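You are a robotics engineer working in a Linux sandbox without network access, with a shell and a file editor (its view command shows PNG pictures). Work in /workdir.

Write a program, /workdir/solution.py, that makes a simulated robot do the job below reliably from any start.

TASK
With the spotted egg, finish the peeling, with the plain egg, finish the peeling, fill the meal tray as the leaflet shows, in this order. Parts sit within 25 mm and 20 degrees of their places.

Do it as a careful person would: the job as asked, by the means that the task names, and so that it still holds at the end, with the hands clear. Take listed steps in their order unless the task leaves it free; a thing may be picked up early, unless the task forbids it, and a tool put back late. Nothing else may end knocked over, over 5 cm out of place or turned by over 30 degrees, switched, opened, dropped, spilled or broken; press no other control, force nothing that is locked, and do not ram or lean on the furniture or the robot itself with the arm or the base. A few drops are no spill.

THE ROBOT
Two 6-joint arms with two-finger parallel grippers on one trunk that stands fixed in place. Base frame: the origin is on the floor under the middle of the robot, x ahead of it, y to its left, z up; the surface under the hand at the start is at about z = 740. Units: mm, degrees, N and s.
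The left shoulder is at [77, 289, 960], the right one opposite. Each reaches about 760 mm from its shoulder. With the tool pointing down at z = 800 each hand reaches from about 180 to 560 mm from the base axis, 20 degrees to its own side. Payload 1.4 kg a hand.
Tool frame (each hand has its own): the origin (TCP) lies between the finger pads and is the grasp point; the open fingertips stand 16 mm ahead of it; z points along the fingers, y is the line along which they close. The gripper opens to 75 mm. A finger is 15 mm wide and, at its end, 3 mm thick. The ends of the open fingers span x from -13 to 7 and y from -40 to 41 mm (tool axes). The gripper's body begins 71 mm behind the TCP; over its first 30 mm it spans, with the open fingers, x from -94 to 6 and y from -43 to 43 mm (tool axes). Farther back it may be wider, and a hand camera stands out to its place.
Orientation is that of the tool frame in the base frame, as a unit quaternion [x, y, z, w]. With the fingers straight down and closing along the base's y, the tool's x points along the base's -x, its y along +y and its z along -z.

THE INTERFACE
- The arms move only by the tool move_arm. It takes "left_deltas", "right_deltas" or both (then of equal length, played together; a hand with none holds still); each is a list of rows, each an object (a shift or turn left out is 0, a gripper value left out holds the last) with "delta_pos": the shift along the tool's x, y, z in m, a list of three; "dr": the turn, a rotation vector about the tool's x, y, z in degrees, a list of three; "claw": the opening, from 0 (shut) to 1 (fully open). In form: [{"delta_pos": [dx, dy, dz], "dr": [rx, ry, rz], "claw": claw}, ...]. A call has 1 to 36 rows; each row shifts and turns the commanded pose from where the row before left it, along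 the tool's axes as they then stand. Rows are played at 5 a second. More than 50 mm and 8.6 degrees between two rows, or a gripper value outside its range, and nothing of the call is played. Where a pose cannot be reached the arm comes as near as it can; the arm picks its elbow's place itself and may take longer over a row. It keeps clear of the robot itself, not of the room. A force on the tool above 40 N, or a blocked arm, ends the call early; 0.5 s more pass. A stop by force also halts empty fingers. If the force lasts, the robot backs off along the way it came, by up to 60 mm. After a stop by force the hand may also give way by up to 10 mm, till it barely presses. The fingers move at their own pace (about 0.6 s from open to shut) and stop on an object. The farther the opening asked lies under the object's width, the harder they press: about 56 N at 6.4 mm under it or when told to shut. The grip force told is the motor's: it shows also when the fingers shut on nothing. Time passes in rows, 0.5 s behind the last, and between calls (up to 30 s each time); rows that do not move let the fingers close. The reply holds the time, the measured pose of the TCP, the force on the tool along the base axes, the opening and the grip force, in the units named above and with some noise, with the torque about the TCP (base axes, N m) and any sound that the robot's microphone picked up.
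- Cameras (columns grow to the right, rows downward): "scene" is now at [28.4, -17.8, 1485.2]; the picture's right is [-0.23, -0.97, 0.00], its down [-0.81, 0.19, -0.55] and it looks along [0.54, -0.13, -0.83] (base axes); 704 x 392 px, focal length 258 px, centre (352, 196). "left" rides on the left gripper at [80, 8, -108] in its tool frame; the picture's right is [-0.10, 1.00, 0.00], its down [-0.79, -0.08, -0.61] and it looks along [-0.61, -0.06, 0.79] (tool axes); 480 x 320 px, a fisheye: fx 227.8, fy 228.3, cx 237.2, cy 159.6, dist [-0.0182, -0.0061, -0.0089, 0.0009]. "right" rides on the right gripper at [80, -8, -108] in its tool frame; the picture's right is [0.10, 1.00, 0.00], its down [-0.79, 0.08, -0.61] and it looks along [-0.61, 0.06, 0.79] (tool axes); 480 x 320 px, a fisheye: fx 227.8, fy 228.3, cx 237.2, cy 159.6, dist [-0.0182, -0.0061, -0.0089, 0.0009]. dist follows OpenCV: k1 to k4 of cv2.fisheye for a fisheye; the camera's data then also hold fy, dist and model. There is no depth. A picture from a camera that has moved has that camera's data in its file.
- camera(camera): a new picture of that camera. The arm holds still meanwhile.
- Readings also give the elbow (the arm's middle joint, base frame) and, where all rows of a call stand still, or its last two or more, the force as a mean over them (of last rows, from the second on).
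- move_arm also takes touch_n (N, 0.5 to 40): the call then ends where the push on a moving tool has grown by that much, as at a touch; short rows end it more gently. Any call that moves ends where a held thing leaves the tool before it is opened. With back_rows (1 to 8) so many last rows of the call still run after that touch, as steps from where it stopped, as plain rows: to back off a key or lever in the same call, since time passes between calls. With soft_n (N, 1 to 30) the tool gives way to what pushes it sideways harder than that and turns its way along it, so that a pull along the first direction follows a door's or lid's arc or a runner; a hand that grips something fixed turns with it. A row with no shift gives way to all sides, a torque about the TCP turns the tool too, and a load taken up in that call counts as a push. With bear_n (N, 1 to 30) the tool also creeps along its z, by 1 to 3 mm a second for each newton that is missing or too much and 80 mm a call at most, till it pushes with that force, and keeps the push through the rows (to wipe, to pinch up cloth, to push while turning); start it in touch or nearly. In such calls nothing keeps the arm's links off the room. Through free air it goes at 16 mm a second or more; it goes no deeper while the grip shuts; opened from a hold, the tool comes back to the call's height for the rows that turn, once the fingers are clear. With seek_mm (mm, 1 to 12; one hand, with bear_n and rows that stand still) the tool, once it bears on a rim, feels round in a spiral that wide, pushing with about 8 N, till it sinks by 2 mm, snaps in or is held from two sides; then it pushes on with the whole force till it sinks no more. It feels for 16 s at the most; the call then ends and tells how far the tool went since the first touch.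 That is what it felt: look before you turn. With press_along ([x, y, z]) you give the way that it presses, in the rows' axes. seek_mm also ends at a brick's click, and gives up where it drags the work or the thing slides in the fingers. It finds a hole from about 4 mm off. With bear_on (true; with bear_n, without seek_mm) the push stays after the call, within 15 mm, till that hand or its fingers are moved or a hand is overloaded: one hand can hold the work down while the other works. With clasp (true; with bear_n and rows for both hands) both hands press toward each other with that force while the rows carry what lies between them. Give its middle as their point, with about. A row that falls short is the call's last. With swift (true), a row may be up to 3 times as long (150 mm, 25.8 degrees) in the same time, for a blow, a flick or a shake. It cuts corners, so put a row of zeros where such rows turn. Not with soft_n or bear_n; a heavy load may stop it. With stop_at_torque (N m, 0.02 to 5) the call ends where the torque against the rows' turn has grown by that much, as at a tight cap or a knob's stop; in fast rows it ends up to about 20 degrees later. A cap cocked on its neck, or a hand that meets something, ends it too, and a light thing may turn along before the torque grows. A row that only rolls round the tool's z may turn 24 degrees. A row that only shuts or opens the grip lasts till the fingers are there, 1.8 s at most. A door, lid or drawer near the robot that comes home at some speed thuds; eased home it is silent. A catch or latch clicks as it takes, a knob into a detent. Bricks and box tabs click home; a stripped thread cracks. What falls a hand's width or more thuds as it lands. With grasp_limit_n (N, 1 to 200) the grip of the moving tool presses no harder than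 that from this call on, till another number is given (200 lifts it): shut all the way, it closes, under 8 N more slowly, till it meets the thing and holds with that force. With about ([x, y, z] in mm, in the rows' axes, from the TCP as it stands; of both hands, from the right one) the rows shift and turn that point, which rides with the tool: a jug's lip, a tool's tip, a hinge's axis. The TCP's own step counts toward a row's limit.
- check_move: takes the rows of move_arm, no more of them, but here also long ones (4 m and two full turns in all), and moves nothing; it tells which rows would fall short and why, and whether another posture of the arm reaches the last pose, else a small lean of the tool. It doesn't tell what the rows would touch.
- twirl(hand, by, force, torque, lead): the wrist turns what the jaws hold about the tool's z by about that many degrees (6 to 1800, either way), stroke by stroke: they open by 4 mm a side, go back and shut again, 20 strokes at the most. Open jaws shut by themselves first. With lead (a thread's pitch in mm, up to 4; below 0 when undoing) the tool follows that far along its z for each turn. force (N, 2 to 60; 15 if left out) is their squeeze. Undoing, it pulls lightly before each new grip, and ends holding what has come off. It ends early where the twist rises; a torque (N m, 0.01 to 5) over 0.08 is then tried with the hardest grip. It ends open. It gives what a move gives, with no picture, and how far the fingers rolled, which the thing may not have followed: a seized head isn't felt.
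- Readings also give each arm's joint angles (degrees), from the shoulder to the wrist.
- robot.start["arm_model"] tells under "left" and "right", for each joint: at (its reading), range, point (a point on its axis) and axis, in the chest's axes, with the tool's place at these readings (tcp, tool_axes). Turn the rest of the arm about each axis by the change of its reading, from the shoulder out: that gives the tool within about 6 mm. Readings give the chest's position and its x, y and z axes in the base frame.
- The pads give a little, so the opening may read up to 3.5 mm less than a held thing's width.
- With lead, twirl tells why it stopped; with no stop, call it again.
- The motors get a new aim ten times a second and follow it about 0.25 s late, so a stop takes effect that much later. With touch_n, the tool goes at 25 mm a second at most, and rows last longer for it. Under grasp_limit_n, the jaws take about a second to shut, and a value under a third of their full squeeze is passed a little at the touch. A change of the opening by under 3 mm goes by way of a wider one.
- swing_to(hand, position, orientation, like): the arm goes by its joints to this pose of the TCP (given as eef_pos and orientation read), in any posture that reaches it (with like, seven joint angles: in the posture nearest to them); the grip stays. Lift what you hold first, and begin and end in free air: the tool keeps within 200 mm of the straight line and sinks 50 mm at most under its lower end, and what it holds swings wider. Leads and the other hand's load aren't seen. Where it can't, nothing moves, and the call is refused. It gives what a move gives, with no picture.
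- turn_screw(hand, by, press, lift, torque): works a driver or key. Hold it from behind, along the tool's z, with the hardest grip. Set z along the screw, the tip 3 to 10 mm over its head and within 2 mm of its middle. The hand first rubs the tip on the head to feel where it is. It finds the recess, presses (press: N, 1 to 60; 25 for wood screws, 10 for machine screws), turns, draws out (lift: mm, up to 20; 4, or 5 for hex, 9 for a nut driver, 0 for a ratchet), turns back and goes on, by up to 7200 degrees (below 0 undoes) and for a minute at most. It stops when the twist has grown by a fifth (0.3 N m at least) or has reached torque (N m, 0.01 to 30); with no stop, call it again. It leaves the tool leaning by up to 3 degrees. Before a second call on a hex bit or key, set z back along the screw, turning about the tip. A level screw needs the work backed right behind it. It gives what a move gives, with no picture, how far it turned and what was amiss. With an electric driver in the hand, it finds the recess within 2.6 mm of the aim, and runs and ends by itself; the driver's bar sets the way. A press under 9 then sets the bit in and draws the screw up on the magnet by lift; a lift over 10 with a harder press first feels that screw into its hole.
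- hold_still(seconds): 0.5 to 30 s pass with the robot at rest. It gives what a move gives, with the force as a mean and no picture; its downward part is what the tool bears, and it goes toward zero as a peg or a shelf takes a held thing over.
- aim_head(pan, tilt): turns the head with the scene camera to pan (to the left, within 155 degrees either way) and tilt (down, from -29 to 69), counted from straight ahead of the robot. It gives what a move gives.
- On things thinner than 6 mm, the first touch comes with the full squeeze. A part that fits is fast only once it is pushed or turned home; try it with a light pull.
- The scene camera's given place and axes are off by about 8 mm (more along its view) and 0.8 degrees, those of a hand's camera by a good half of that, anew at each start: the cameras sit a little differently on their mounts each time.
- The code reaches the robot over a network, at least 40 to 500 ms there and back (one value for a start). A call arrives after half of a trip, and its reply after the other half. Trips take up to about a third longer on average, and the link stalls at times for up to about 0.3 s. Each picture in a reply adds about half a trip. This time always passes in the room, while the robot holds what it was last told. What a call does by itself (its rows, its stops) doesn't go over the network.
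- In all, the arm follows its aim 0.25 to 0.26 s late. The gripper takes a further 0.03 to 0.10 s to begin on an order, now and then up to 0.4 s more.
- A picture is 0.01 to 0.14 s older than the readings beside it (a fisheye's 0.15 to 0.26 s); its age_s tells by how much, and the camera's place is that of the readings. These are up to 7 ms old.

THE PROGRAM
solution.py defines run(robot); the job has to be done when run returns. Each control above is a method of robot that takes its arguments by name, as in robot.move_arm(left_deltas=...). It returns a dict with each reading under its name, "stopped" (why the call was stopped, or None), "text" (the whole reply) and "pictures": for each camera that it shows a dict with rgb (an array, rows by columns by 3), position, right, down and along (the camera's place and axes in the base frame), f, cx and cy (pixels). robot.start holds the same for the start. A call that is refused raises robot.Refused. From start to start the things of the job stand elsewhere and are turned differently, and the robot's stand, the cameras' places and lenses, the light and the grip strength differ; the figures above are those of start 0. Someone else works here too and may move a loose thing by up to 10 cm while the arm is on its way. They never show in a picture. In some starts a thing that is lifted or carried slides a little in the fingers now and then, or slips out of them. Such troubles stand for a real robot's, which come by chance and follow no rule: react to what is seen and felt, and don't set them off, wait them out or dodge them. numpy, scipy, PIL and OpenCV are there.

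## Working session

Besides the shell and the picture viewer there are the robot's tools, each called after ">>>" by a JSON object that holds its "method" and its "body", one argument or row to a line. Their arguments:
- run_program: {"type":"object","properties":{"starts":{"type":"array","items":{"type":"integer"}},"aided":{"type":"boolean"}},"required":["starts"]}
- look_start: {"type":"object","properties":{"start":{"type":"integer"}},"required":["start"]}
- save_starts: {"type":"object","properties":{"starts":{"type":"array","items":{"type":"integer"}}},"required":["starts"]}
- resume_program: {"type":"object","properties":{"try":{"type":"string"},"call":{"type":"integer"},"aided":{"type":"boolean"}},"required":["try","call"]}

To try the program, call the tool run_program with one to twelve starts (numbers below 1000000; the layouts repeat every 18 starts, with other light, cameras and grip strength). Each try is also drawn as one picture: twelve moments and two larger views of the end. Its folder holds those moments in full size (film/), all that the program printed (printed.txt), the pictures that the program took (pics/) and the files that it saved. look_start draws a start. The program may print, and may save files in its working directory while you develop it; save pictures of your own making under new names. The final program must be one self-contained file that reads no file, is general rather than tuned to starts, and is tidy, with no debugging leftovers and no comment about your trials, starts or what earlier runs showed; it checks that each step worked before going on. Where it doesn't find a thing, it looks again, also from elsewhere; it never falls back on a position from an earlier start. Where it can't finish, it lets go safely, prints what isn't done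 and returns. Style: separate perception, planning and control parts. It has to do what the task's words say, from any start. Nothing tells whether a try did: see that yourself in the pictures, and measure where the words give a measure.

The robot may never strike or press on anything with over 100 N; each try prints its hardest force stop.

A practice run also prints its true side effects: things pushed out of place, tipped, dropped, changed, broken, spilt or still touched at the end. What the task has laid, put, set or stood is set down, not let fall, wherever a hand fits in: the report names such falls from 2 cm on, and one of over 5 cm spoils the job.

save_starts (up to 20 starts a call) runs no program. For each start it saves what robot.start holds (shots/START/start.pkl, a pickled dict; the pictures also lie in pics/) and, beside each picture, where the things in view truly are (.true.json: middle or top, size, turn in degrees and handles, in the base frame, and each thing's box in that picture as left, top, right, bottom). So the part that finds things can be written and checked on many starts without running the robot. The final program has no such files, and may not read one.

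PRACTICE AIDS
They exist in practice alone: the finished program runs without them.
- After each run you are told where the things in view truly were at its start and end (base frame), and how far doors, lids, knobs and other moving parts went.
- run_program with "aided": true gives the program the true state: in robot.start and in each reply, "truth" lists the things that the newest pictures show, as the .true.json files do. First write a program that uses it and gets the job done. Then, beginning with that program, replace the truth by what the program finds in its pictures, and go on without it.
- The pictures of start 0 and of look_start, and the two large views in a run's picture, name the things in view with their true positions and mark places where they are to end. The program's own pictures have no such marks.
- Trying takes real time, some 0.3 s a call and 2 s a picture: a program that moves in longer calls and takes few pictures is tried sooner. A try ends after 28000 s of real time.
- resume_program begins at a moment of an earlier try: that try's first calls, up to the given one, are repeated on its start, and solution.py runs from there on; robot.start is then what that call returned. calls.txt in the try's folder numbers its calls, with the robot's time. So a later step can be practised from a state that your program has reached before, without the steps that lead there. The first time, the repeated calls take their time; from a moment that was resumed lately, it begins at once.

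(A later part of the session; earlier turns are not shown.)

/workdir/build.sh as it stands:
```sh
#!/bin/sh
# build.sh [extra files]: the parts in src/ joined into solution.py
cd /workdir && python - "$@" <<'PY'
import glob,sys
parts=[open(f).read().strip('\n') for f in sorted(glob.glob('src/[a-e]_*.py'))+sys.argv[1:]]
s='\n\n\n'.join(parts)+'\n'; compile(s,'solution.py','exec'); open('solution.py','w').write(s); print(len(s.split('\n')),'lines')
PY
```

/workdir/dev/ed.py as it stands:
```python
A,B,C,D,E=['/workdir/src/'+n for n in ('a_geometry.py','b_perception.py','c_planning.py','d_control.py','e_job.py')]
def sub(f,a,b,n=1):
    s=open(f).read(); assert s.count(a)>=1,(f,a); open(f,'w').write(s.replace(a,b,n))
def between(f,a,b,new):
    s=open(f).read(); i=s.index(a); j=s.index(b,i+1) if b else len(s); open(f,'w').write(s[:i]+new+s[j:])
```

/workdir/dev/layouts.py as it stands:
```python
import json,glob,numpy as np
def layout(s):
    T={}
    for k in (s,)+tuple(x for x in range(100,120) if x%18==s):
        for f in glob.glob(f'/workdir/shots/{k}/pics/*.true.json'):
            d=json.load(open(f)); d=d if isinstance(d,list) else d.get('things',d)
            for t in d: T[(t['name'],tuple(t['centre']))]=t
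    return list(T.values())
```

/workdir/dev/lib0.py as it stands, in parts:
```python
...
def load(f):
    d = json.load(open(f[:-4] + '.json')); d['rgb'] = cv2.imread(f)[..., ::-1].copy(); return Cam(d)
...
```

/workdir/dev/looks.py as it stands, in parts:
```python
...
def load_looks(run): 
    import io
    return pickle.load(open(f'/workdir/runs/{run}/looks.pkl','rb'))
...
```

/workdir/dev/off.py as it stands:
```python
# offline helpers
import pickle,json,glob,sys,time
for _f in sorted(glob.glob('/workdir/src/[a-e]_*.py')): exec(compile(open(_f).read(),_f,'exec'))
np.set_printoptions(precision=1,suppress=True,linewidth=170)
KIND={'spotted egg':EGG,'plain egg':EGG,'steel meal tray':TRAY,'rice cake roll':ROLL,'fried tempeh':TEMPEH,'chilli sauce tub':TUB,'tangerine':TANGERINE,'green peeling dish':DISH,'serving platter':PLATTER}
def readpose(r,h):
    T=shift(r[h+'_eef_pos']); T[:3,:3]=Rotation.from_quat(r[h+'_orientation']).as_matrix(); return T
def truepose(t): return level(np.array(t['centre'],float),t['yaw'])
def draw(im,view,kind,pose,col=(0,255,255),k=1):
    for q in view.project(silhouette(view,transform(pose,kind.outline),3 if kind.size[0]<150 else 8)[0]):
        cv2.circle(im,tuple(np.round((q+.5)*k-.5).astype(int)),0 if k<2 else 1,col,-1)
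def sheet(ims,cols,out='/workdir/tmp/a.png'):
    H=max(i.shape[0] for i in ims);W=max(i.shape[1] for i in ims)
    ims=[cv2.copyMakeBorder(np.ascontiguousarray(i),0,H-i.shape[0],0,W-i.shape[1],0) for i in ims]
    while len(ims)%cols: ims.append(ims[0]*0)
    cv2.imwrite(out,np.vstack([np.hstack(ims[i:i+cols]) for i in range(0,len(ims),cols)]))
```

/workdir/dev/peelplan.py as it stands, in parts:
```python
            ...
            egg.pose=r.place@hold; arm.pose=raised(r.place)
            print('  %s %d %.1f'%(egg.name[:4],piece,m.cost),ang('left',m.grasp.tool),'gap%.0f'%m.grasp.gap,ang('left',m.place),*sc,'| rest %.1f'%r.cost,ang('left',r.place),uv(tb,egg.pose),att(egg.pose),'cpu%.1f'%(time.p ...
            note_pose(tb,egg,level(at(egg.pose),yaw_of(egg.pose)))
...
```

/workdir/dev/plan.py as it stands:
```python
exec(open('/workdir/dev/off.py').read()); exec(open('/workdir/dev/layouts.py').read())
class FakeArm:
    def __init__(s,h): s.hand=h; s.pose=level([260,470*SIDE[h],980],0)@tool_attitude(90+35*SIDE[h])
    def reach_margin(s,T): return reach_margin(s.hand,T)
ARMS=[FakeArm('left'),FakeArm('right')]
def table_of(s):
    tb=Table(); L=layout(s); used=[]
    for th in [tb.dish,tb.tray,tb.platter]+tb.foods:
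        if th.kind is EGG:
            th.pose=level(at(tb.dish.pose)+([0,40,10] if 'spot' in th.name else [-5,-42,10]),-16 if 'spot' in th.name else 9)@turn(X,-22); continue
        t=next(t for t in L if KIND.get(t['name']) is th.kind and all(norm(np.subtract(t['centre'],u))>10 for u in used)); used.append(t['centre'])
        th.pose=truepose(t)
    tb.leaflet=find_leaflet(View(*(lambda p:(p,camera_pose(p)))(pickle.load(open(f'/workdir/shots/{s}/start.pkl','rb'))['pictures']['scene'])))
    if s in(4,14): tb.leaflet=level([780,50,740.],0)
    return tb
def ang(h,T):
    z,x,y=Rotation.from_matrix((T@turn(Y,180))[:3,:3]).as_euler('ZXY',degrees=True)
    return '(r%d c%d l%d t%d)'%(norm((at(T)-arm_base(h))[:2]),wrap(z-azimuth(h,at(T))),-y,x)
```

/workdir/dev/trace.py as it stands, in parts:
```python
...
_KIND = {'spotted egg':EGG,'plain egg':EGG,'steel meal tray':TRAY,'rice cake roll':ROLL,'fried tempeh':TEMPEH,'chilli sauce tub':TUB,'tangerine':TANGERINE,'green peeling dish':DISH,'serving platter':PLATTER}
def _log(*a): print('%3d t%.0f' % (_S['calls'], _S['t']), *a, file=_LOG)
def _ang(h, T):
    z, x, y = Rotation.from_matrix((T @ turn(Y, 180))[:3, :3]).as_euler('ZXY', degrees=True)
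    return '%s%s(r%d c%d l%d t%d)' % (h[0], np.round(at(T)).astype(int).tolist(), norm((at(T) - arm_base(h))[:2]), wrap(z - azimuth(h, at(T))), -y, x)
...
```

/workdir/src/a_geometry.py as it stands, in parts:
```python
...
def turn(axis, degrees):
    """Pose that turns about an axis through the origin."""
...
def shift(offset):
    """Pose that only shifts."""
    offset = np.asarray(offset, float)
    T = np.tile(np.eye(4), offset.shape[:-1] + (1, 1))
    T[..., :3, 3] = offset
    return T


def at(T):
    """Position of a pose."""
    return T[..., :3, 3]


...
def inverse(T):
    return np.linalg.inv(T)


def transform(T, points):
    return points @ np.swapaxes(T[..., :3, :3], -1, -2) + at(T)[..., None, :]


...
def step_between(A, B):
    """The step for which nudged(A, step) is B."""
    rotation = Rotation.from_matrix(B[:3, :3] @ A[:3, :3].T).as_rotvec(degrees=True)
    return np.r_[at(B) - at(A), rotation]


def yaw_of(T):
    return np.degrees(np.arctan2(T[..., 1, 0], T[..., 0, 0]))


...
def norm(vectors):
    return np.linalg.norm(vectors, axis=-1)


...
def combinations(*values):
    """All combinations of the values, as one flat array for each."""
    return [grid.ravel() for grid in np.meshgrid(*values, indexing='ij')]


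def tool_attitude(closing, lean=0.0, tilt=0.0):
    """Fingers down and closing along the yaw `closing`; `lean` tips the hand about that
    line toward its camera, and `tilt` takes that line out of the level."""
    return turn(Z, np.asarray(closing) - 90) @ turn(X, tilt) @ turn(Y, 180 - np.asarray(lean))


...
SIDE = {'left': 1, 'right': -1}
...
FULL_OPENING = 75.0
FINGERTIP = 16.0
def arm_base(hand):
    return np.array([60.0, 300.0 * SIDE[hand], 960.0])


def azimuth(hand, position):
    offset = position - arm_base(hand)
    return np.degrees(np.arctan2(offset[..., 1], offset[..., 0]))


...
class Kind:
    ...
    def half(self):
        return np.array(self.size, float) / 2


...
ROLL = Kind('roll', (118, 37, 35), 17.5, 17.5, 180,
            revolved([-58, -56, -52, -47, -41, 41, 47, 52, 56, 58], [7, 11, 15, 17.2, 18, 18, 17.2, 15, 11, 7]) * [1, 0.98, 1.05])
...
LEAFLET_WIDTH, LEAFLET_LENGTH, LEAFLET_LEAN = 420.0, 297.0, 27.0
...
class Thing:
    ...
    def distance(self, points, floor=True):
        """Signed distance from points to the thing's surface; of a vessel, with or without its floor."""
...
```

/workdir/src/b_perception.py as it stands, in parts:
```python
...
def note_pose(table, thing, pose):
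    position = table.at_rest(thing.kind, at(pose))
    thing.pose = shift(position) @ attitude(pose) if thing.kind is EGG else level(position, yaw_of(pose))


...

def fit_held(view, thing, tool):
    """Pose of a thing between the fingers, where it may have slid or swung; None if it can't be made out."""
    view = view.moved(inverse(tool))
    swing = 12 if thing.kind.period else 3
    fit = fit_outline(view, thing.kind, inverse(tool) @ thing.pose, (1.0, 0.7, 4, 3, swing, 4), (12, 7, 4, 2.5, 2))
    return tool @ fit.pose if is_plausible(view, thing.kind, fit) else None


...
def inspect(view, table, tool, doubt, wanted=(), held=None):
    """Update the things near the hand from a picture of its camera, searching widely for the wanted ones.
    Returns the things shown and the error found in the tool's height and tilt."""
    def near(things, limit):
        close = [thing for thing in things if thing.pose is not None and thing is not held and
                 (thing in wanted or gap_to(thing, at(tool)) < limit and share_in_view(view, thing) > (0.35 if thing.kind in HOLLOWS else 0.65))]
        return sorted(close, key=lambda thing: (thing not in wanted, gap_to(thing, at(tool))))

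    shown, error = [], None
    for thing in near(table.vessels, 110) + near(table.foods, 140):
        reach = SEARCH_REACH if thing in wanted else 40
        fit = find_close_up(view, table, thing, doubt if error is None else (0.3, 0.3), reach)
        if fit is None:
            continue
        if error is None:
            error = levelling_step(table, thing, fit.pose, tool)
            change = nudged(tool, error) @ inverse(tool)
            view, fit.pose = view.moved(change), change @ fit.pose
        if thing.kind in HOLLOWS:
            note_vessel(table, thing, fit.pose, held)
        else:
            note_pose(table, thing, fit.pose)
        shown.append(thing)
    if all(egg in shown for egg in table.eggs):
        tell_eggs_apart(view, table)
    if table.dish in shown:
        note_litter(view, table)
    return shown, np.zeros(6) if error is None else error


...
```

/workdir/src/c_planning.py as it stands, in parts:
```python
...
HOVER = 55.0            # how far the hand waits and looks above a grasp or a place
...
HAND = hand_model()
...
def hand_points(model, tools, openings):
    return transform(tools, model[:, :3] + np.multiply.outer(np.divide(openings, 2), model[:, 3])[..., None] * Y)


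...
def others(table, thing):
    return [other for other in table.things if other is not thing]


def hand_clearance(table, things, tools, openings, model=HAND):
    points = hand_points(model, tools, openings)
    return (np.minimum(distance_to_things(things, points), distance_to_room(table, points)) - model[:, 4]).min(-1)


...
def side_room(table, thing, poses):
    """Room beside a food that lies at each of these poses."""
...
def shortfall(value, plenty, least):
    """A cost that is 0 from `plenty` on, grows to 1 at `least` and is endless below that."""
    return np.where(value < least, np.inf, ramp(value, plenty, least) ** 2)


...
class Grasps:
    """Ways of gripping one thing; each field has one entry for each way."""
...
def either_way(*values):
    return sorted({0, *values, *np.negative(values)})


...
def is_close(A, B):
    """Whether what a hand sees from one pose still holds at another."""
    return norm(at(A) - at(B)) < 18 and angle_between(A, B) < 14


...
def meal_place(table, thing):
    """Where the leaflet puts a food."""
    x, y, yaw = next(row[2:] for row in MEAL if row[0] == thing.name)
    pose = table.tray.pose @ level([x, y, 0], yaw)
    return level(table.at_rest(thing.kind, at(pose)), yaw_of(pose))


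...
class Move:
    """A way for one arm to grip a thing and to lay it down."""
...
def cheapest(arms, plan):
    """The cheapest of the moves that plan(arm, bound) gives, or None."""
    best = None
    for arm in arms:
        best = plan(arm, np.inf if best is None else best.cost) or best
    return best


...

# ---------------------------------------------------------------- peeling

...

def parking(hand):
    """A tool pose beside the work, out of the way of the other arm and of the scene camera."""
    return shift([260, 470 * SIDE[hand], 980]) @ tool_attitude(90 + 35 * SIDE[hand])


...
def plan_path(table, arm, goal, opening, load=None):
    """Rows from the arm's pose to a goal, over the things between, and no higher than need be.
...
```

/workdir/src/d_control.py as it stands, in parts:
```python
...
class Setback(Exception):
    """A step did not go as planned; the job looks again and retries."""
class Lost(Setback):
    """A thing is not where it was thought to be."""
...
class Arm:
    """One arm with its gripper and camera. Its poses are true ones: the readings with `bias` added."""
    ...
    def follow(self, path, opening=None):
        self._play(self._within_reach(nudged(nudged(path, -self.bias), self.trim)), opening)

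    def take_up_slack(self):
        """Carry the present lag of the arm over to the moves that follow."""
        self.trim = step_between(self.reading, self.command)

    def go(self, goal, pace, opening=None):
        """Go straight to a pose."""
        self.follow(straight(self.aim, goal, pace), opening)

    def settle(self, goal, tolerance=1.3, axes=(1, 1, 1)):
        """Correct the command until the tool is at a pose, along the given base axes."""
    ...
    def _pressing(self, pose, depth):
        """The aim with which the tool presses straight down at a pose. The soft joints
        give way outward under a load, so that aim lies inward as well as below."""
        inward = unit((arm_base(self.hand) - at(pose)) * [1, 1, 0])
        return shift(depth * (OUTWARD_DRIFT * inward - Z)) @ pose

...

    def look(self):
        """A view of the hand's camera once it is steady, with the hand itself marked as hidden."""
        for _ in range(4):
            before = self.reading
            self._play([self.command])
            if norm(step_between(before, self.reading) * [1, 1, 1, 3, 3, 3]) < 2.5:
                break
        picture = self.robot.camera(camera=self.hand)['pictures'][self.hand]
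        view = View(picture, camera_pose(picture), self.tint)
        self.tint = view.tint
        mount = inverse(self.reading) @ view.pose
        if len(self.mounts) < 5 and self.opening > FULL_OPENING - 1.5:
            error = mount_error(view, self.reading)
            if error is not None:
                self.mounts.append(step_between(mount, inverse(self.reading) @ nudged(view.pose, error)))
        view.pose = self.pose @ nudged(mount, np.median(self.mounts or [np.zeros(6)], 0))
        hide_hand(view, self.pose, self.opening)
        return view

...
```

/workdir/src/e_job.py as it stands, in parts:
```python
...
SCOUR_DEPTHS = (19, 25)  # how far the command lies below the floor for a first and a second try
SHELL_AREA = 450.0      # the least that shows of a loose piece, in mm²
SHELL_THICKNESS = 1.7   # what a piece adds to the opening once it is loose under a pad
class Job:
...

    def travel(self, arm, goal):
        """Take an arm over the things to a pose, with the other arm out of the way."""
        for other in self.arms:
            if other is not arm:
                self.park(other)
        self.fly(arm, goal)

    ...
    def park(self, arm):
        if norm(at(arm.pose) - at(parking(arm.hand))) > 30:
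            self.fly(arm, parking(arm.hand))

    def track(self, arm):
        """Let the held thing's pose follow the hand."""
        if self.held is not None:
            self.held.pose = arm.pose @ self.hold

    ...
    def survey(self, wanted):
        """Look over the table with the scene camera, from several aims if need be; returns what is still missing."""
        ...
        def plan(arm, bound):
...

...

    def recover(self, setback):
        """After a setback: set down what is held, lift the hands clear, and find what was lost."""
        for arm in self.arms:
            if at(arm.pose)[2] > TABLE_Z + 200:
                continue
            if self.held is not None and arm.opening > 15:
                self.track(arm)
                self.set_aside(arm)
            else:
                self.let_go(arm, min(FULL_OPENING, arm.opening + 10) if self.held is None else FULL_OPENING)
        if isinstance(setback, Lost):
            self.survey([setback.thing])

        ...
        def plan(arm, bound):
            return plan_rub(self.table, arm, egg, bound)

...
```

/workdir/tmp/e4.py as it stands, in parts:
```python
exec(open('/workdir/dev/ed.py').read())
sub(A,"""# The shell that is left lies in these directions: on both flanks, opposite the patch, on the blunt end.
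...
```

```bash
cd /workdir && sed -i "s/'  %s %d %.1f'%(egg.name\[:4\],piece,/'  %s %s %.1f'%(egg.name[:4],piece[:3],/" dev/peelplan.py && python dev/peelplan.py 0 1 5 6 8 13 14 17| grep "layout\| blu \|NONE" | cut -c1-150
cat > tmp/e5.py <<'EOF'
exec(open('/workdir/dev/ed.py').read())
sub(C,"# ---------------------------------------------------------------- peeling",'''# ---------------------------------------------------------------- drawing far things nearer

DRAW_STROKE = 36.0


def plan_draw(table, arm, thing, bound=np.inf):
    """The move that lays the shut fingers flat on top of a far thing and draws them back; or None."""
    outward = azimuth(arm.hand, at(thing.pose))
    heading, pitch, roll, offset, past = combinations(
        either_way(10, 20), np.arange(36, 70, 4), [-90, -75, 75, 90], either_way(15, 30) if thing.kind is ROLL else [0], [18, 12, 6])
    tips = at(thing.pose @ shift(np.outer(offset, X))) + turn(Z, outward + heading)[:, :3, 0] * past[:, None]
    tools = (shift(tips + (thing.kind.half[2] + 25) * Z) @ tool_attitude(outward + heading + 90, pitch)
             @ turn(Z, roll) @ shift(-FINGERTIP * Z))
    shut = np.zeros(len(tools))
    for _ in range(5):
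        tools = shift(-np.outer(thing.distance(hand_points(HAND, tools, shut)).min(-1), Z)) @ tools
    costs = (3 * shortfall(np.minimum(arm.reach_margin(tools), arm.reach_margin(shift(HOVER * Z) @ tools)), 8, 1.5)
             + (heading / 20) ** 2 + (offset / 25) ** 2 + ((18 - past) / 8) ** 2 + abs(abs(roll) - 90) / 40 + abs(pitch - 52) / 30)
    move = None
    for aside in either_way(20, 40, 60):
        stroke = -DRAW_STROKE * turn(Z, outward + aside)[:3, 0]
        room = np.min([hand_clearance(table, others(table, thing), shift(share * stroke - 3 * Z) @ tools, shut) for share in (0, 0.5, 1)], 0)
        total = (costs + 4 * shortfall(room, 10, 1) + (aside / 35) ** 2
                 + 4 * shortfall(side_room(table, thing, shift(0.7 * stroke)[None] @ thing.pose), 8, -8))
        if total.min() < bound:
            tool, bound = tools[total.argmin()], total.min()
            move = Move(arm, Grasps(tool, 0.0, 0.0, bound), shift(stroke) @ tool, bound)
    return move


# ---------------------------------------------------------------- peeling''')
sub(D,"    def look(self):",'''    def draw(self, start, end, depth):
        """Press the fingers on something at one pose, draw them to another and lift them."""
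        self.take_up_slack()
        self.go(self._pressing(start, depth), 8)
        self.go(self._pressing(end, depth), 7)
        self.go(shift(HOVER * Z) @ self.pose, 15)

    def look(self):''')
between(E,"    def travel","    def park",'''    def travel(self, arm, goal, opening=FULL_OPENING):
        """Take an arm over the things to a pose, with the other arm out of the way."""
        for other in self.arms:
            if other is not arm:
                self.park(other)
        self.fly(arm, goal, opening)

    def fly(self, arm, goal, opening=FULL_OPENING):
        if self.held is None:
            arm.trim = np.zeros(6)
            arm.follow(plan_path(self.table, arm, goal, opening), opening)
        else:
            arm.trim = np.r_[3 * Z, 0, 0, 0]
            arm.follow(plan_path(self.table, arm, goal, arm.opening, self.held))
            self.track(arm)

''')
sub(E,"    def recover",'''    def draw_nearer(self, thing):
        """Draw a thing that is too far to grip a little nearer, with the fingers laid on top of it; False if no arm can."""
        move = cheapest(self.arms, lambda arm, bound: plan_draw(self.table, arm, thing, bound))
        if move is None:
            return False
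        arm = move.arm
        for _ in range(4):
            self.travel(arm, shift(HOVER * Z) @ move.grasp.tool, 0.0)
            if thing not in self.look(arm, thing)[1]:
                raise Lost(thing)
            move = plan_draw(self.table, arm, thing)
            if move is None:
                raise Setback(f'no way to reach the {thing.name}')
            if is_close(arm.pose, shift(HOVER * Z) @ move.grasp.tool):
                break
        above = shift(12 * Z) @ move.grasp.tool
        arm.take_up_slack()
        arm.go(above, 12)
        arm.settle(above, 2.0)
        arm.draw(move.grasp.tool, move.place, DRAW_DEPTH)
        if thing not in self.look(arm, thing)[1]:
            raise Lost(thing)
        return True

    def recover''')
sub(E,"SHELL_AREA =","DRAW_DEPTH = 12\nSHELL_AREA =")
EOF
python tmp/e5.py; cat > dev/drawplan.py <<'EOF'
exec(open('/workdir/dev/plan.py').read())
for s in (2,7,8,9,13,14,17):
    tb=table_of(s)
    for f in tb.foods[2:]:
        if min(norm((at(f.pose)-arm_base(h))[:2]) for h in SIDE)>660:
            keep={g:g.pose for g in tb.foods}
            for g in tb.foods[:4]:
                if g is not f: g.pose=meal_place(tb,g)
            t=time.process_time(); m=cheapest(ARMS,lambda a,b:plan_draw(tb,a,f,b))
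            print(s,f.name,m and ('%.1f'%m.cost,m.arm.hand,ang(m.arm.hand,m.grasp.tool),at(m.grasp.tool)-at(f.pose),at(m.place)-at(m.grasp.tool),'%.1f'%m.arm.reach_margin(m.grasp.tool)),'cpu%.1f'%(time.process_time()-t))
            for g in keep: g.pose=keep[g]
EOF
python dev/drawplan.py
```

```text
layout 0 [540. 180. 755.]
  spot blu 10.8 (r463 c-86 l-21 t6) gap9 (r523 c-52 l51 t5) [44, 55] yaw-76 pitch-73 roll11 | rest 5.5 (r463 c-86 l-21 t5) [-22, 44] yaw-95 pitch0 rol
  plai blu 15.1 (r476 c-90 l-21 t0) gap9 (r505 c-65 l51 t3) [11, -11] yaw-91 pitch-72 roll11 | rest 5.0 (r476 c-90 l-21 t0) [-33, -44] yaw-111 pitch0 
layout 1 [540. 230. 755.]
  spot blu 13.5 (r458 c-91 l-15 t6) gap9 (r522 c-79 l52 t6) [44, 66] yaw-95 pitch-68 roll11 | rest 4.6 (r458 c-91 l-15 t6) [-22, 33] yaw-95 pitch0 rol
  plai blu 14.8 (r461 c-96 l-21 t0) gap9 (r527 c-62 l51 t0) [44, -11] yaw-70 pitch-72 roll0 | rest 5.6 (r461 c-96 l-21 t0) [-33, -44] yaw-111 pitch0 r
layout 5 [540. 280. 755.]
  spot blu 13.0 (r446 c-97 l-15 t6) gap9 (r522 c-77 l52 t6) [44, 0] yaw-95 pitch-68 roll11 | rest 4.8 (r446 c-97 l-15 t6) [-33, 33] yaw-95 pitch0 roll
  plai blu 15.1 (r452 c-102 l-21 t-5) gap9 (r521 c50 l51 t1) [44, 66] yaw48 pitch-73 roll12 | rest 6.1 (r450 c97 l-21 t-5) [-33, -44] yaw88 pitch0 rol
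layout 6 [540. 330. 755.]
  spot blu 10.4 (r453 c-85 l-21 t0) gap9 (r523 c-79 l51 t0) [44, 0] yaw-76 pitch-72 roll0 | rest 4.9 (r451 c-83 l-21 t0) [-33, 33] yaw-75 pitch0 roll0
  plai blu 17.8 (r447 c-89 l-22 t0) gap9 (r485 c-33 l51 t0) [11, -11] yaw-31 pitch-73 roll0 | rest 6.4 (r446 c-109 l-21 t0) [-33, -44] yaw-111 pitch0 
layout 8 [540. 280. 755.]
  spot blu 13.0 (r446 c-97 l-15 t6) gap9 (r522 c-77 l52 t6) [44, 0] yaw-95 pitch-68 roll11 | rest 4.8 (r446 c-97 l-15 t6) [-33, 33] yaw-95 pitch0 roll
  plai blu 15.1 (r452 c-102 l-21 t-5) gap9 (r521 c50 l51 t1) [44, 66] yaw48 pitch-73 roll12 | rest 6.1 (r450 c97 l-21 t-5) [-33, -44] yaw88 pitch0 rol
layout 13 [540. 280. 755.]
  spot blu 13.0 (r446 c-97 l-15 t6) gap9 (r522 c-77 l52 t6) [44, 0] yaw-95 pitch-68 roll11 | rest 4.8 (r446 c-97 l-15 t6) [-33, 33] yaw-95 pitch0 roll
  plai blu 15.1 (r452 c-102 l-21 t-5) gap9 (r521 c50 l51 t1) [44, 66] yaw48 pitch-73 roll12 | rest 6.1 (r450 c97 l-21 t-5) [-33, -44] yaw88 pitch0 rol
layout 14 [540. 180. 755.]
  spot blu 10.8 (r463 c-86 l-21 t6) gap9 (r523 c-52 l51 t5) [44, 55] yaw-76 pitch-73 roll11 | rest 5.5 (r463 c-86 l-21 t5) [-22, 44] yaw-95 pitch0 rol
  plai blu 15.1 (r476 c-90 l-21 t0) gap9 (r505 c-65 l51 t3) [11, -11] yaw-91 pitch-72 roll11 | rest 5.0 (r476 c-90 l-21 t0) [-33, -44] yaw-111 pitch0 
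layout 17 [540. 230. 755.]
  spot blu 13.5 (r458 c-91 l-15 t6) gap9 (r522 c-79 l52 t6) [44, 66] yaw-95 pitch-68 roll11 | rest 4.6 (r458 c-91 l-15 t6) [-22, 33] yaw-95 pitch0 rol
  plai blu 14.8 (r461 c-96 l-21 t0) gap9 (r527 c-62 l51 t0) [44, -11] yaw-70 pitch-72 roll0 | rest 5.6 (r461 c-96 l-21 t0) [-33, -44] yaw-111 pitch0 r
2 tub ('1.7', 'right', '(r694 c90 l0 t-52)', array([ 5.4, -0. , 26.7]), array([-36. ,   0.3,   0. ]), '28.4') cpu1.8
7 first roll ('0.0', 'left', '(r706 c90 l0 t-52)', array([ 4.7, -2.6, 29.2]), array([-31.6,  17.2,   0. ]), '17.1') cpu20.5
8 first roll ('3.8', 'right', '(r747 c-97 l0 t64)', array([ 10.3, -26.8,  26.6]), array([-36. ,  -0.4,   0. ]), '4.0') cpu17.2
9 tub ('0.0', 'left', '(r709 c90 l0 t-52)', array([ 4.7, -2.6, 26.7]), array([-31.4,  17.6,   0. ]), '13.2') cpu2.1
13 first roll ('0.6', 'right', '(r733 c-90 l0 t60)', array([-7. , 10. , 27.2]), array([-36. ,   0.3,   0. ]), '7.5') cpu14.0
13 tub ('0.1', 'left', '(r700 c90 l0 t-48)', array([ 5.6, -2.3, 27.4]), array([-33.3,  13.7,   0. ]), '12.1') cpu3.6
14 second roll ('1.0', 'right', '(r740 c-99 l0 t64)', array([-10.6,  -6.1,  26.8]), array([-35.8,   3.6,   0. ]), '11.3') cpu16.9
17 second roll None cpu30.1
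```

```bash
cd /workdir && python - <<'EOF'
exec(open('/workdir/dev/plan.py').read())
ims=[]
for s in (8,13,14,17):
    im=cv2.imread(glob.glob(f'/workdir/shots/{s}/pics/*scene.png')[0]); ims.append(im[:300,100:640])
    tb=table_of(s); print(s,at(tb.leaflet),yaw_of(tb.leaflet),[t for t in layout(s) if t['name']=='leaflet'])
sheet(ims,2)
EOF
```

```text
8 [762.4 -69.1 740. ] -10.090909090909092 []
13 [757.6 -42.7 740. ] 3.9545454545454555 []
14 [780.  50. 740.] 0.0 []
17 [723.4  67.3 740. ] -13.227272727272727 []
```

View /workdir/tmp/a.png

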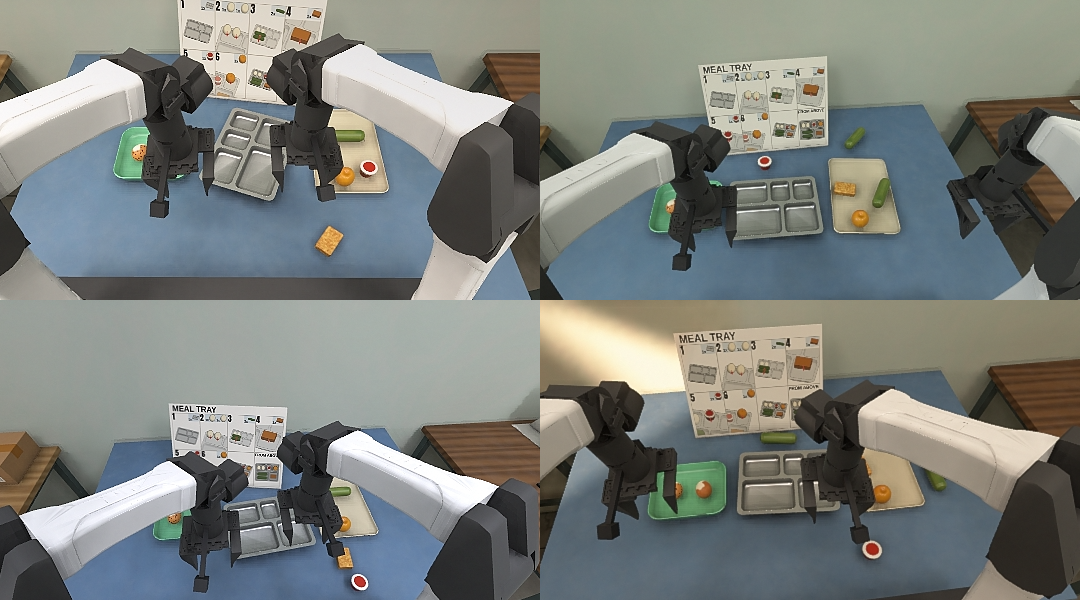

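```bash
cd /workdir && python - <<'EOF'
exec(open('/workdir/dev/looks.py').read().split("if __name__")[0])
for r in ['016_start0','016_start5','020_start0','020_start1','020_start5','020_start6']+[p.split('/')[-1] for p in glob.glob('runs/01[78]*')]:
    try: Ls=load_looks(r)
    except Exception as e: continue
    T=[t for L in Ls for t in L['truth'] or [] if t['name']=='leaflet']
    if T and Ls[0]['leaflet'] is not None:
        t=T[0]; yaw=t['yaw']+90; base=np.array(t['centre'])-turn(Z,yaw)[:3,0]*67.4; E=Ls[0]['leaflet']
        d=next(t for t in Ls[0]['truth'] if 'dish' in t['name'])
        print(r,t['centre'],t.get('size'),t.get('tilt'),'base',base[:2],round(yaw),'est',at(E)[:2],round(yaw_of(E)),'dish err',at(Ls[0]['before']['dish'])-d['centre'])
EOF
python - <<'EOF'
import glob,json
for f in sorted(glob.glob('/workdir/shots/*/pics/*.true.json')):
    d=json.load(open(f)); d=d if isinstance(d,list) else d.get('things',d)
    for t in d:
        if t['name']=='leaflet': print(f.split('/')[3],t)
EOF
```

```text
016_start0 [803.0, 14.0, 873.0] [420.0, 193.0, 265.0] 0 base [736.3   4.6] 8 est [724.7  17.3] 9 dish err [11.4 19.9  0. ]
016_start5 [835.0, -34.0, 873.0] [420.0, 193.0, 265.0] 0 base [767.6 -34. ] 0 est [749.5 -42.7] 1 dish err [ 2.5 -1.1  0. ]
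020_start0 [803.0, 14.0, 873.0] [420.0, 193.0, 265.0] 0 base [736.3   4.6] 8 est [724.7  17.3] 9 dish err [11.5 20.   0. ]
020_start5 [835.0, -34.0, 873.0] [420.0, 193.0, 265.0] 0 base [767.6 -34. ] 0 est [751.8 -42.7] 2 dish err [ 2.3 -0.9  0. ]
020_start6 [870.0, 48.0, 873.0] [420.0, 193.0, 265.0] 0 base [802.6  49.2] -1 est [782.4  43.6] -1 dish err [9.8 0.6 0. ]
017_start0 [803.0, 14.0, 873.0] [420.0, 193.0, 265.0] 0 base [736.3   4.6] 8 est [724.7  17.3] 9 dish err [11.4 19.9  0. ]
018_start0 [803.0, 14.0, 873.0] [420.0, 193.0, 265.0] 0 base [736.3   4.6] 8 est [724.7  17.3] 9 dish err [11.4 19.9  0. ]
017_start6 [870.0, 48.0, 873.0] [420.0, 193.0, 265.0] 0 base [802.6  49.2] -1 est [782.4  43.6] -1 dish err [10.   0.5  0. ]
018_start5 [835.0, -34.0, 873.0] [420.0, 193.0, 265.0] 0 base [767.6 -34. ] 0 est [751.8 -42.7] 2 dish err [ 2.6 -1.1  0. ]
018_start6 [870.0, 48.0, 873.0] [420.0, 193.0, 265.0] 0 base [802.6  49.2] -1 est [782.4  43.6] -1 dish err [9.9 0.5 0. ]
017_start5 [835.0, -34.0, 873.0] [420.0, 193.0, 265.0] 0 base [767.6 -34. ] 0 est [751.8 -42.7] 1 dish err [ 2.3 -1.   0. ]
```

```bash
cd /workdir && cat > tmp/e6.py <<'EOF'
exec(open('/workdir/dev/ed.py').read())
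between(C,"    shut = np.zeros(len(tools))","# ---------------------------------------------------------------- peeling",'''    shut = np.zeros(len(tools))
    for _ in range(5):
        tools = shift(-np.outer(thing.distance(hand_points(HAND[HAND[:, 2] > -20], tools, shut)).min(-1), Z)) @ tools
    costs = (3 * shortfall(arm.reach_margin(tools), 8, 1.5) + (heading / 20) ** 2 + (offset / 25) ** 2
             + ((18 - past) / 8) ** 2 + abs(abs(roll) - 90) / 40 + abs(pitch - 52) / 30)
    some = np.argsort(costs)[:np.isfinite(costs).sum()]

    def crowding(tools):
        return 4 * shortfall(hand_clearance(table, others(table, thing), shift(-3 * Z) @ tools, np.zeros(len(tools))), 10, 1)

    costs[some] += crowding(tools[some])
    some, move = np.argsort(costs)[:min(150, np.isfinite(costs).sum())], None
    for aside in either_way(20, 40, 60) if len(some) else []:
        stroke = -DRAW_STROKE * turn(Z, outward + aside)[:3, 0]
        total = (costs[some] + crowding(shift(stroke) @ tools[some]) + (aside / 35) ** 2
                 + 4 * shortfall(side_room(table, thing, shift(0.7 * stroke)[None] @ thing.pose), 8, -8))
        if total.min() < bound:
            tool, bound = tools[some[total.argmin()]], total.min()
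            move = Move(arm, Grasps(tool, 0.0, 0.0, bound), shift(stroke) @ tool, bound)
    return move


''')
sub(B,"def fit_held(",'''def push_back_leaflet(table, food):
    """Correct the leaflet's rough pose where a food, seen from close up, would lie under its edge."""
    if table.leaflet is not None:
        local = transform(inverse(table.leaflet) @ food.pose, food.kind.outline)
        table.leaflet = table.leaflet @ shift(np.max(local[abs(local[:, 1]) < LEAFLET_WIDTH / 2 - 30, 0] + 8, initial=0).clip(max=25) * X)


def fit_held(''')
sub(B,"""            note_pose(table, thing, fit.pose)
        shown.append(thing)""","""            note_pose(table, thing, fit.pose)
            push_back_leaflet(table, thing)
        shown.append(thing)""")
EOF
python tmp/e6.py; python dev/drawplan.py; cat > dev/drawonly.py <<'EOF'
def _work(self):
    table = self.table
    self.survey([table.dish, table.tray, table.platter, *table.foods])
    for f in table.foods[2:]:
        if f.pose is not None and min(norm((at(f.pose)-arm_base(h))[:2]) for h in SIDE)>670:
            for _ in range(3):
                p = f.pose
                try: ok = self.draw_nearer(f)
                except Setback as e: _log('SETBACK', e); self.recover(e); continue
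                _log('DRAWN', ok, f.name, step_between(p, f.pose)[[0, 1, 5]], [(t['centre'], t['yaw'], t['tilt']) for t in _S['truth'] or [] if _KIND.get(t['name']) is f.kind])
                if not ok: break
    for arm in self.arms: self.park(arm)
Job.work = _work
_dr0 = Arm.draw
def _dr(s, p, *a):
    go = s.go; got = []
    def g(*a): go(*a); got.append((step_between(p, s.pose)[:3], np.array(s.reply[s.hand + '_ft_force'])))
    s.go = g
    try: _dr0(s, p, *a)
    finally: del s.go; _log('drew', _ang(s.hand, p), *got)
Arm.draw = _dr
EOF
./build.sh dev/trace.py dev/drawonly.py
```

```text
2 tub ('1.7', 'right', '(r694 c90 l0 t-52)', array([ 5.4, -0. , 26.7]), array([-36. ,   0.3,   0. ]), '28.4') cpu0.3
7 first roll ('0.0', 'left', '(r706 c-89 l0 t52)', array([ 4.7, -2.6, 29.2]), array([-31.6,  17.2,   0. ]), '17.1') cpu1.6
8 first roll ('3.8', 'right', '(r747 c-97 l0 t64)', array([ 10.3, -26.8,  26.6]), array([-36. ,  -0.4,   0. ]), '4.0') cpu0.6
9 tub ('0.0', 'left', '(r709 c90 l0 t-52)', array([ 4.7, -2.6, 26.7]), array([-31.4,  17.6,   0. ]), '13.2') cpu0.5
13 first roll ('0.6', 'right', '(r733 c-90 l0 t60)', array([-7. , 10. , 27.2]), array([-36. ,   0.3,   0. ]), '7.5') cpu0.7
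13 tub ('0.1', 'left', '(r700 c90 l0 t-48)', array([ 5.6, -2.3, 27.4]), array([-33.3,  13.7,   0. ]), '12.1') cpu0.5
14 second roll ('1.0', 'right', '(r740 c100 l0 t-64)', array([-10.5,  -4.9,  27.2]), array([-35.8,   3.6,   0. ]), '11.8') cpu0.7
17 second roll None cpu1.1
2188 lines
```

>>> {"method": "run_program", "body": {
  "starts": [8,13,14,17],
  "aided": true
}}

```text
start 8: the program ran to its end; ended at 62 s after 29 calls; force stops 0; side effects: none; picture: runs/021_start8/film.png
truly, at the start (base frame, mm): spotted egg middle [540.0, 320.0, 765.0], turned -16.0 degrees; plain egg middle [535.0, 238.0, 765.0], turned 9.0 degrees; steel meal tray middle [547.0, 1.0, 753.0], turned -19.0 degrees; rice cake roll middle [797.0, -292.0, 758.0], turned 115.0 degrees; rice cake roll middle [602.0, -275.0, 762.0], turned -90.0 degrees; fried tempeh middle [278.0, -195.0, 749.0], turned 143.0 degrees; chilli sauce tub middle [485.0, -324.0, 758.0], turned -93.0 degrees; tangerine middle [457.0, -255.0, 767.0], turned -90.0 degrees; green peeling dish middle [540.0, 280.0, 755.0], turned -90.0 degrees; serving platter middle [565.0, -275.0, 747.0], turned -90.0 degrees
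truly, at the end (base frame, mm): spotted egg middle [540.0, 320.0, 765.0], turned -16.0 degrees; plain egg middle [535.0, 238.0, 765.0], turned 9.0 degrees; steel meal tray middle [547.0, 1.0, 753.0], turned -19.0 degrees; rice cake roll middle [764.0, -292.0, 758.0], turned 115.0 degrees; rice cake roll middle [602.0, -275.0, 762.0], turned -90.0 degrees; fried tempeh middle [278.0, -195.0, 749.0], turned 143.0 degrees; chilli sauce tub middle [485.0, -324.0, 758.0], turned -93.0 degrees; tangerine middle [457.0, -255.0, 767.0], turned -90.0 degrees; green peeling dish middle [540.0, 280.0, 755.0], turned -90.0 degrees; serving platter middle [565.0, -275.0, 747.0], turned -90.0 degrees

start 13: the program ran to its end; ended at 95 s after 42 calls; force stops 0; side effects: none; picture: runs/021_start13/film.png
truly, at the start (base frame, mm): spotted egg middle [540.0, 320.0, 765.0], turned -16.0 degrees; plain egg middle [535.0, 238.0, 765.0], turned 9.0 degrees; steel meal tray middle [515.0, 12.0, 753.0], turned -90.0 degrees; rice cake roll middle [800.0, -307.0, 758.0], turned 138.0 degrees; rice cake roll middle [538.0, -335.0, 762.0], turned 149.0 degrees; fried tempeh middle [568.0, -223.0, 753.0], turned -105.0 degrees; chilli sauce tub middle [702.0, 35.0, 754.0], turned -59.0 degrees; tangerine middle [446.0, -243.0, 767.0], turned -96.0 degrees; green peeling dish middle [540.0, 280.0, 755.0], turned -90.0 degrees; serving platter middle [551.0, -274.0, 747.0], turned -96.0 degrees
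truly, at the end (base frame, mm): spotted egg middle [540.0, 320.0, 765.0], turned -16.0 degrees; plain egg middle [535.0, 238.0, 765.0], turned 9.0 degrees; steel meal tray middle [515.0, 12.0, 753.0], turned -90.0 degrees; rice cake roll middle [768.0, -307.0, 758.0], turned 138.0 degrees; rice cake roll middle [538.0, -335.0, 762.0], turned 149.0 degrees; fried tempeh middle [568.0, -223.0, 753.0], turned -105.0 degrees; chilli sauce tub middle [702.0, 35.0, 754.0], turned -59.0 degrees; tangerine middle [446.0, -243.0, 767.0], turned -96.0 degrees; green peeling dish middle [540.0, 280.0, 755.0], turned -90.0 degrees; leaflet middle [870.0, 10.0, 873.0], turned -87.0 degrees; serving platter middle [551.0, -274.0, 747.0], turned -96.0 degrees
ight(self.aim, goal, pace), opening)
    ~~~~~~~~~~~^^^^^^^^^^^^^^^^^^^^^^^^^^^^^^^^^^^^^^^^^
  File "solution.py", line 1631, in follow
    self._play(self._within_reach(nudged(nudged(path, -self.bias), self.trim)), opening)
    ~~~~~~~~~~^^^^^^^^^^^^^^^^^^^^^^^^^^^^^^^^^^^^^^^^^^^^^^^^^^^^^^^^^^^^^^^^^^^^^^^^^^
  File "solution.py", line 1627, in _play
    raise Setback(f"the {self.hand} arm stopped: {reply['stopped'] or 'out of reach'}")
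<run_path>.Setback: the left arm stopped: out of reach

start 14: the program ran to its end; ended at 63 s after 26 calls; force stops 0; side effects: none; picture: runs/021_start14/film.png
truly, at the start (base frame, mm): spotted egg middle [540.0, 220.0, 765.0], turned -16.0 degrees; plain egg middle [535.0, 138.0, 765.0], turned 9.0 degrees; steel meal tray middle [483.0, -99.0, 753.0], turned -84.0 degrees; rice cake roll middle [602.0, -375.0, 762.0], turned -90.0 degrees; fried tempeh middle [343.0, -325.0, 749.0], turned 175.0 degrees; chilli sauce tub middle [259.0, -341.0, 754.0], turned -94.0 degrees; tangerine middle [457.0, -355.0, 767.0], turned -90.0 degrees; green peeling dish middle [540.0, 180.0, 755.0], turned -90.0 degrees; serving platter middle [565.0, -375.0, 747.0], turned -90.0 degrees
truly, at the end (base frame, mm): spotted egg middle [540.0, 220.0, 765.0], turned -16.0 degrees; plain egg middle [535.0, 138.0, 765.0], turned 9.0 degrees; steel meal tray middle [483.0, -99.0, 753.0], turned -84.0 degrees; rice cake roll middle [791.0, -374.0, 758.0], turned -161.0 degrees; rice cake roll middle [602.0, -375.0, 762.0], turned -90.0 degrees; fried tempeh middle [343.0, -325.0, 749.0], turned 175.0 degrees; chilli sauce tub middle [259.0, -341.0, 754.0], turned -94.0 degrees; tangerine middle [457.0, -355.0, 767.0], turned -90.0 degrees; serving platter middle [565.0, -375.0, 747.0], turned -90.0 degrees

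start 17: the program ran to its end; ended at 70 s after 28 calls; force stops 0; side effects: none; picture: runs/021_start17/film.png
truly, at the start (base frame, mm): spotted egg middle [540.0, 270.0, 765.0], turned -16.0 degrees; plain egg middle [535.0, 188.0, 765.0], turned 9.0 degrees; steel meal tray middle [538.0, -50.0, 753.0], turned -94.0 degrees; rice cake roll middle [514.0, -480.0, 758.0], turned -177.0 degrees; rice cake roll middle [708.0, -41.0, 758.0], turned 82.0 degrees; fried tempeh middle [567.0, -274.0, 753.0], turned -171.0 degrees; chilli sauce tub middle [300.0, -237.0, 754.0], turned -7.0 degrees; tangerine middle [457.0, -305.0, 767.0], turned -90.0 degrees; green peeling dish middle [540.0, 230.0, 755.0], turned -90.0 degrees; serving platter middle [565.0, -325.0, 747.0], turned -90.0 degrees
truly, at the end (base frame, mm): spotted egg middle [540.0, 270.0, 765.0], turned -16.0 degrees; plain egg middle [535.0, 188.0, 765.0], turned 9.0 degrees; steel meal tray middle [538.0, -50.0, 753.0], turned -94.0 degrees; rice cake roll middle [514.0, -480.0, 758.0], turned -177.0 degrees; rice cake roll middle [679.0, -49.0, 758.0], turned 81.0 degrees; fried tempeh middle [567.0, -274.0, 753.0], turned -171.0 degrees; chilli sauce tub middle [300.0, -237.0, 754.0], turned -7.0 degrees; tangerine middle [457.0, -305.0, 767.0], turned -90.0 degrees; serving platter middle [565.0, -325.0, 747.0], turned -90.0 degrees; green peeling dish middle [540.0, 230.0, 755.0], turned -90.0 degrees
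```

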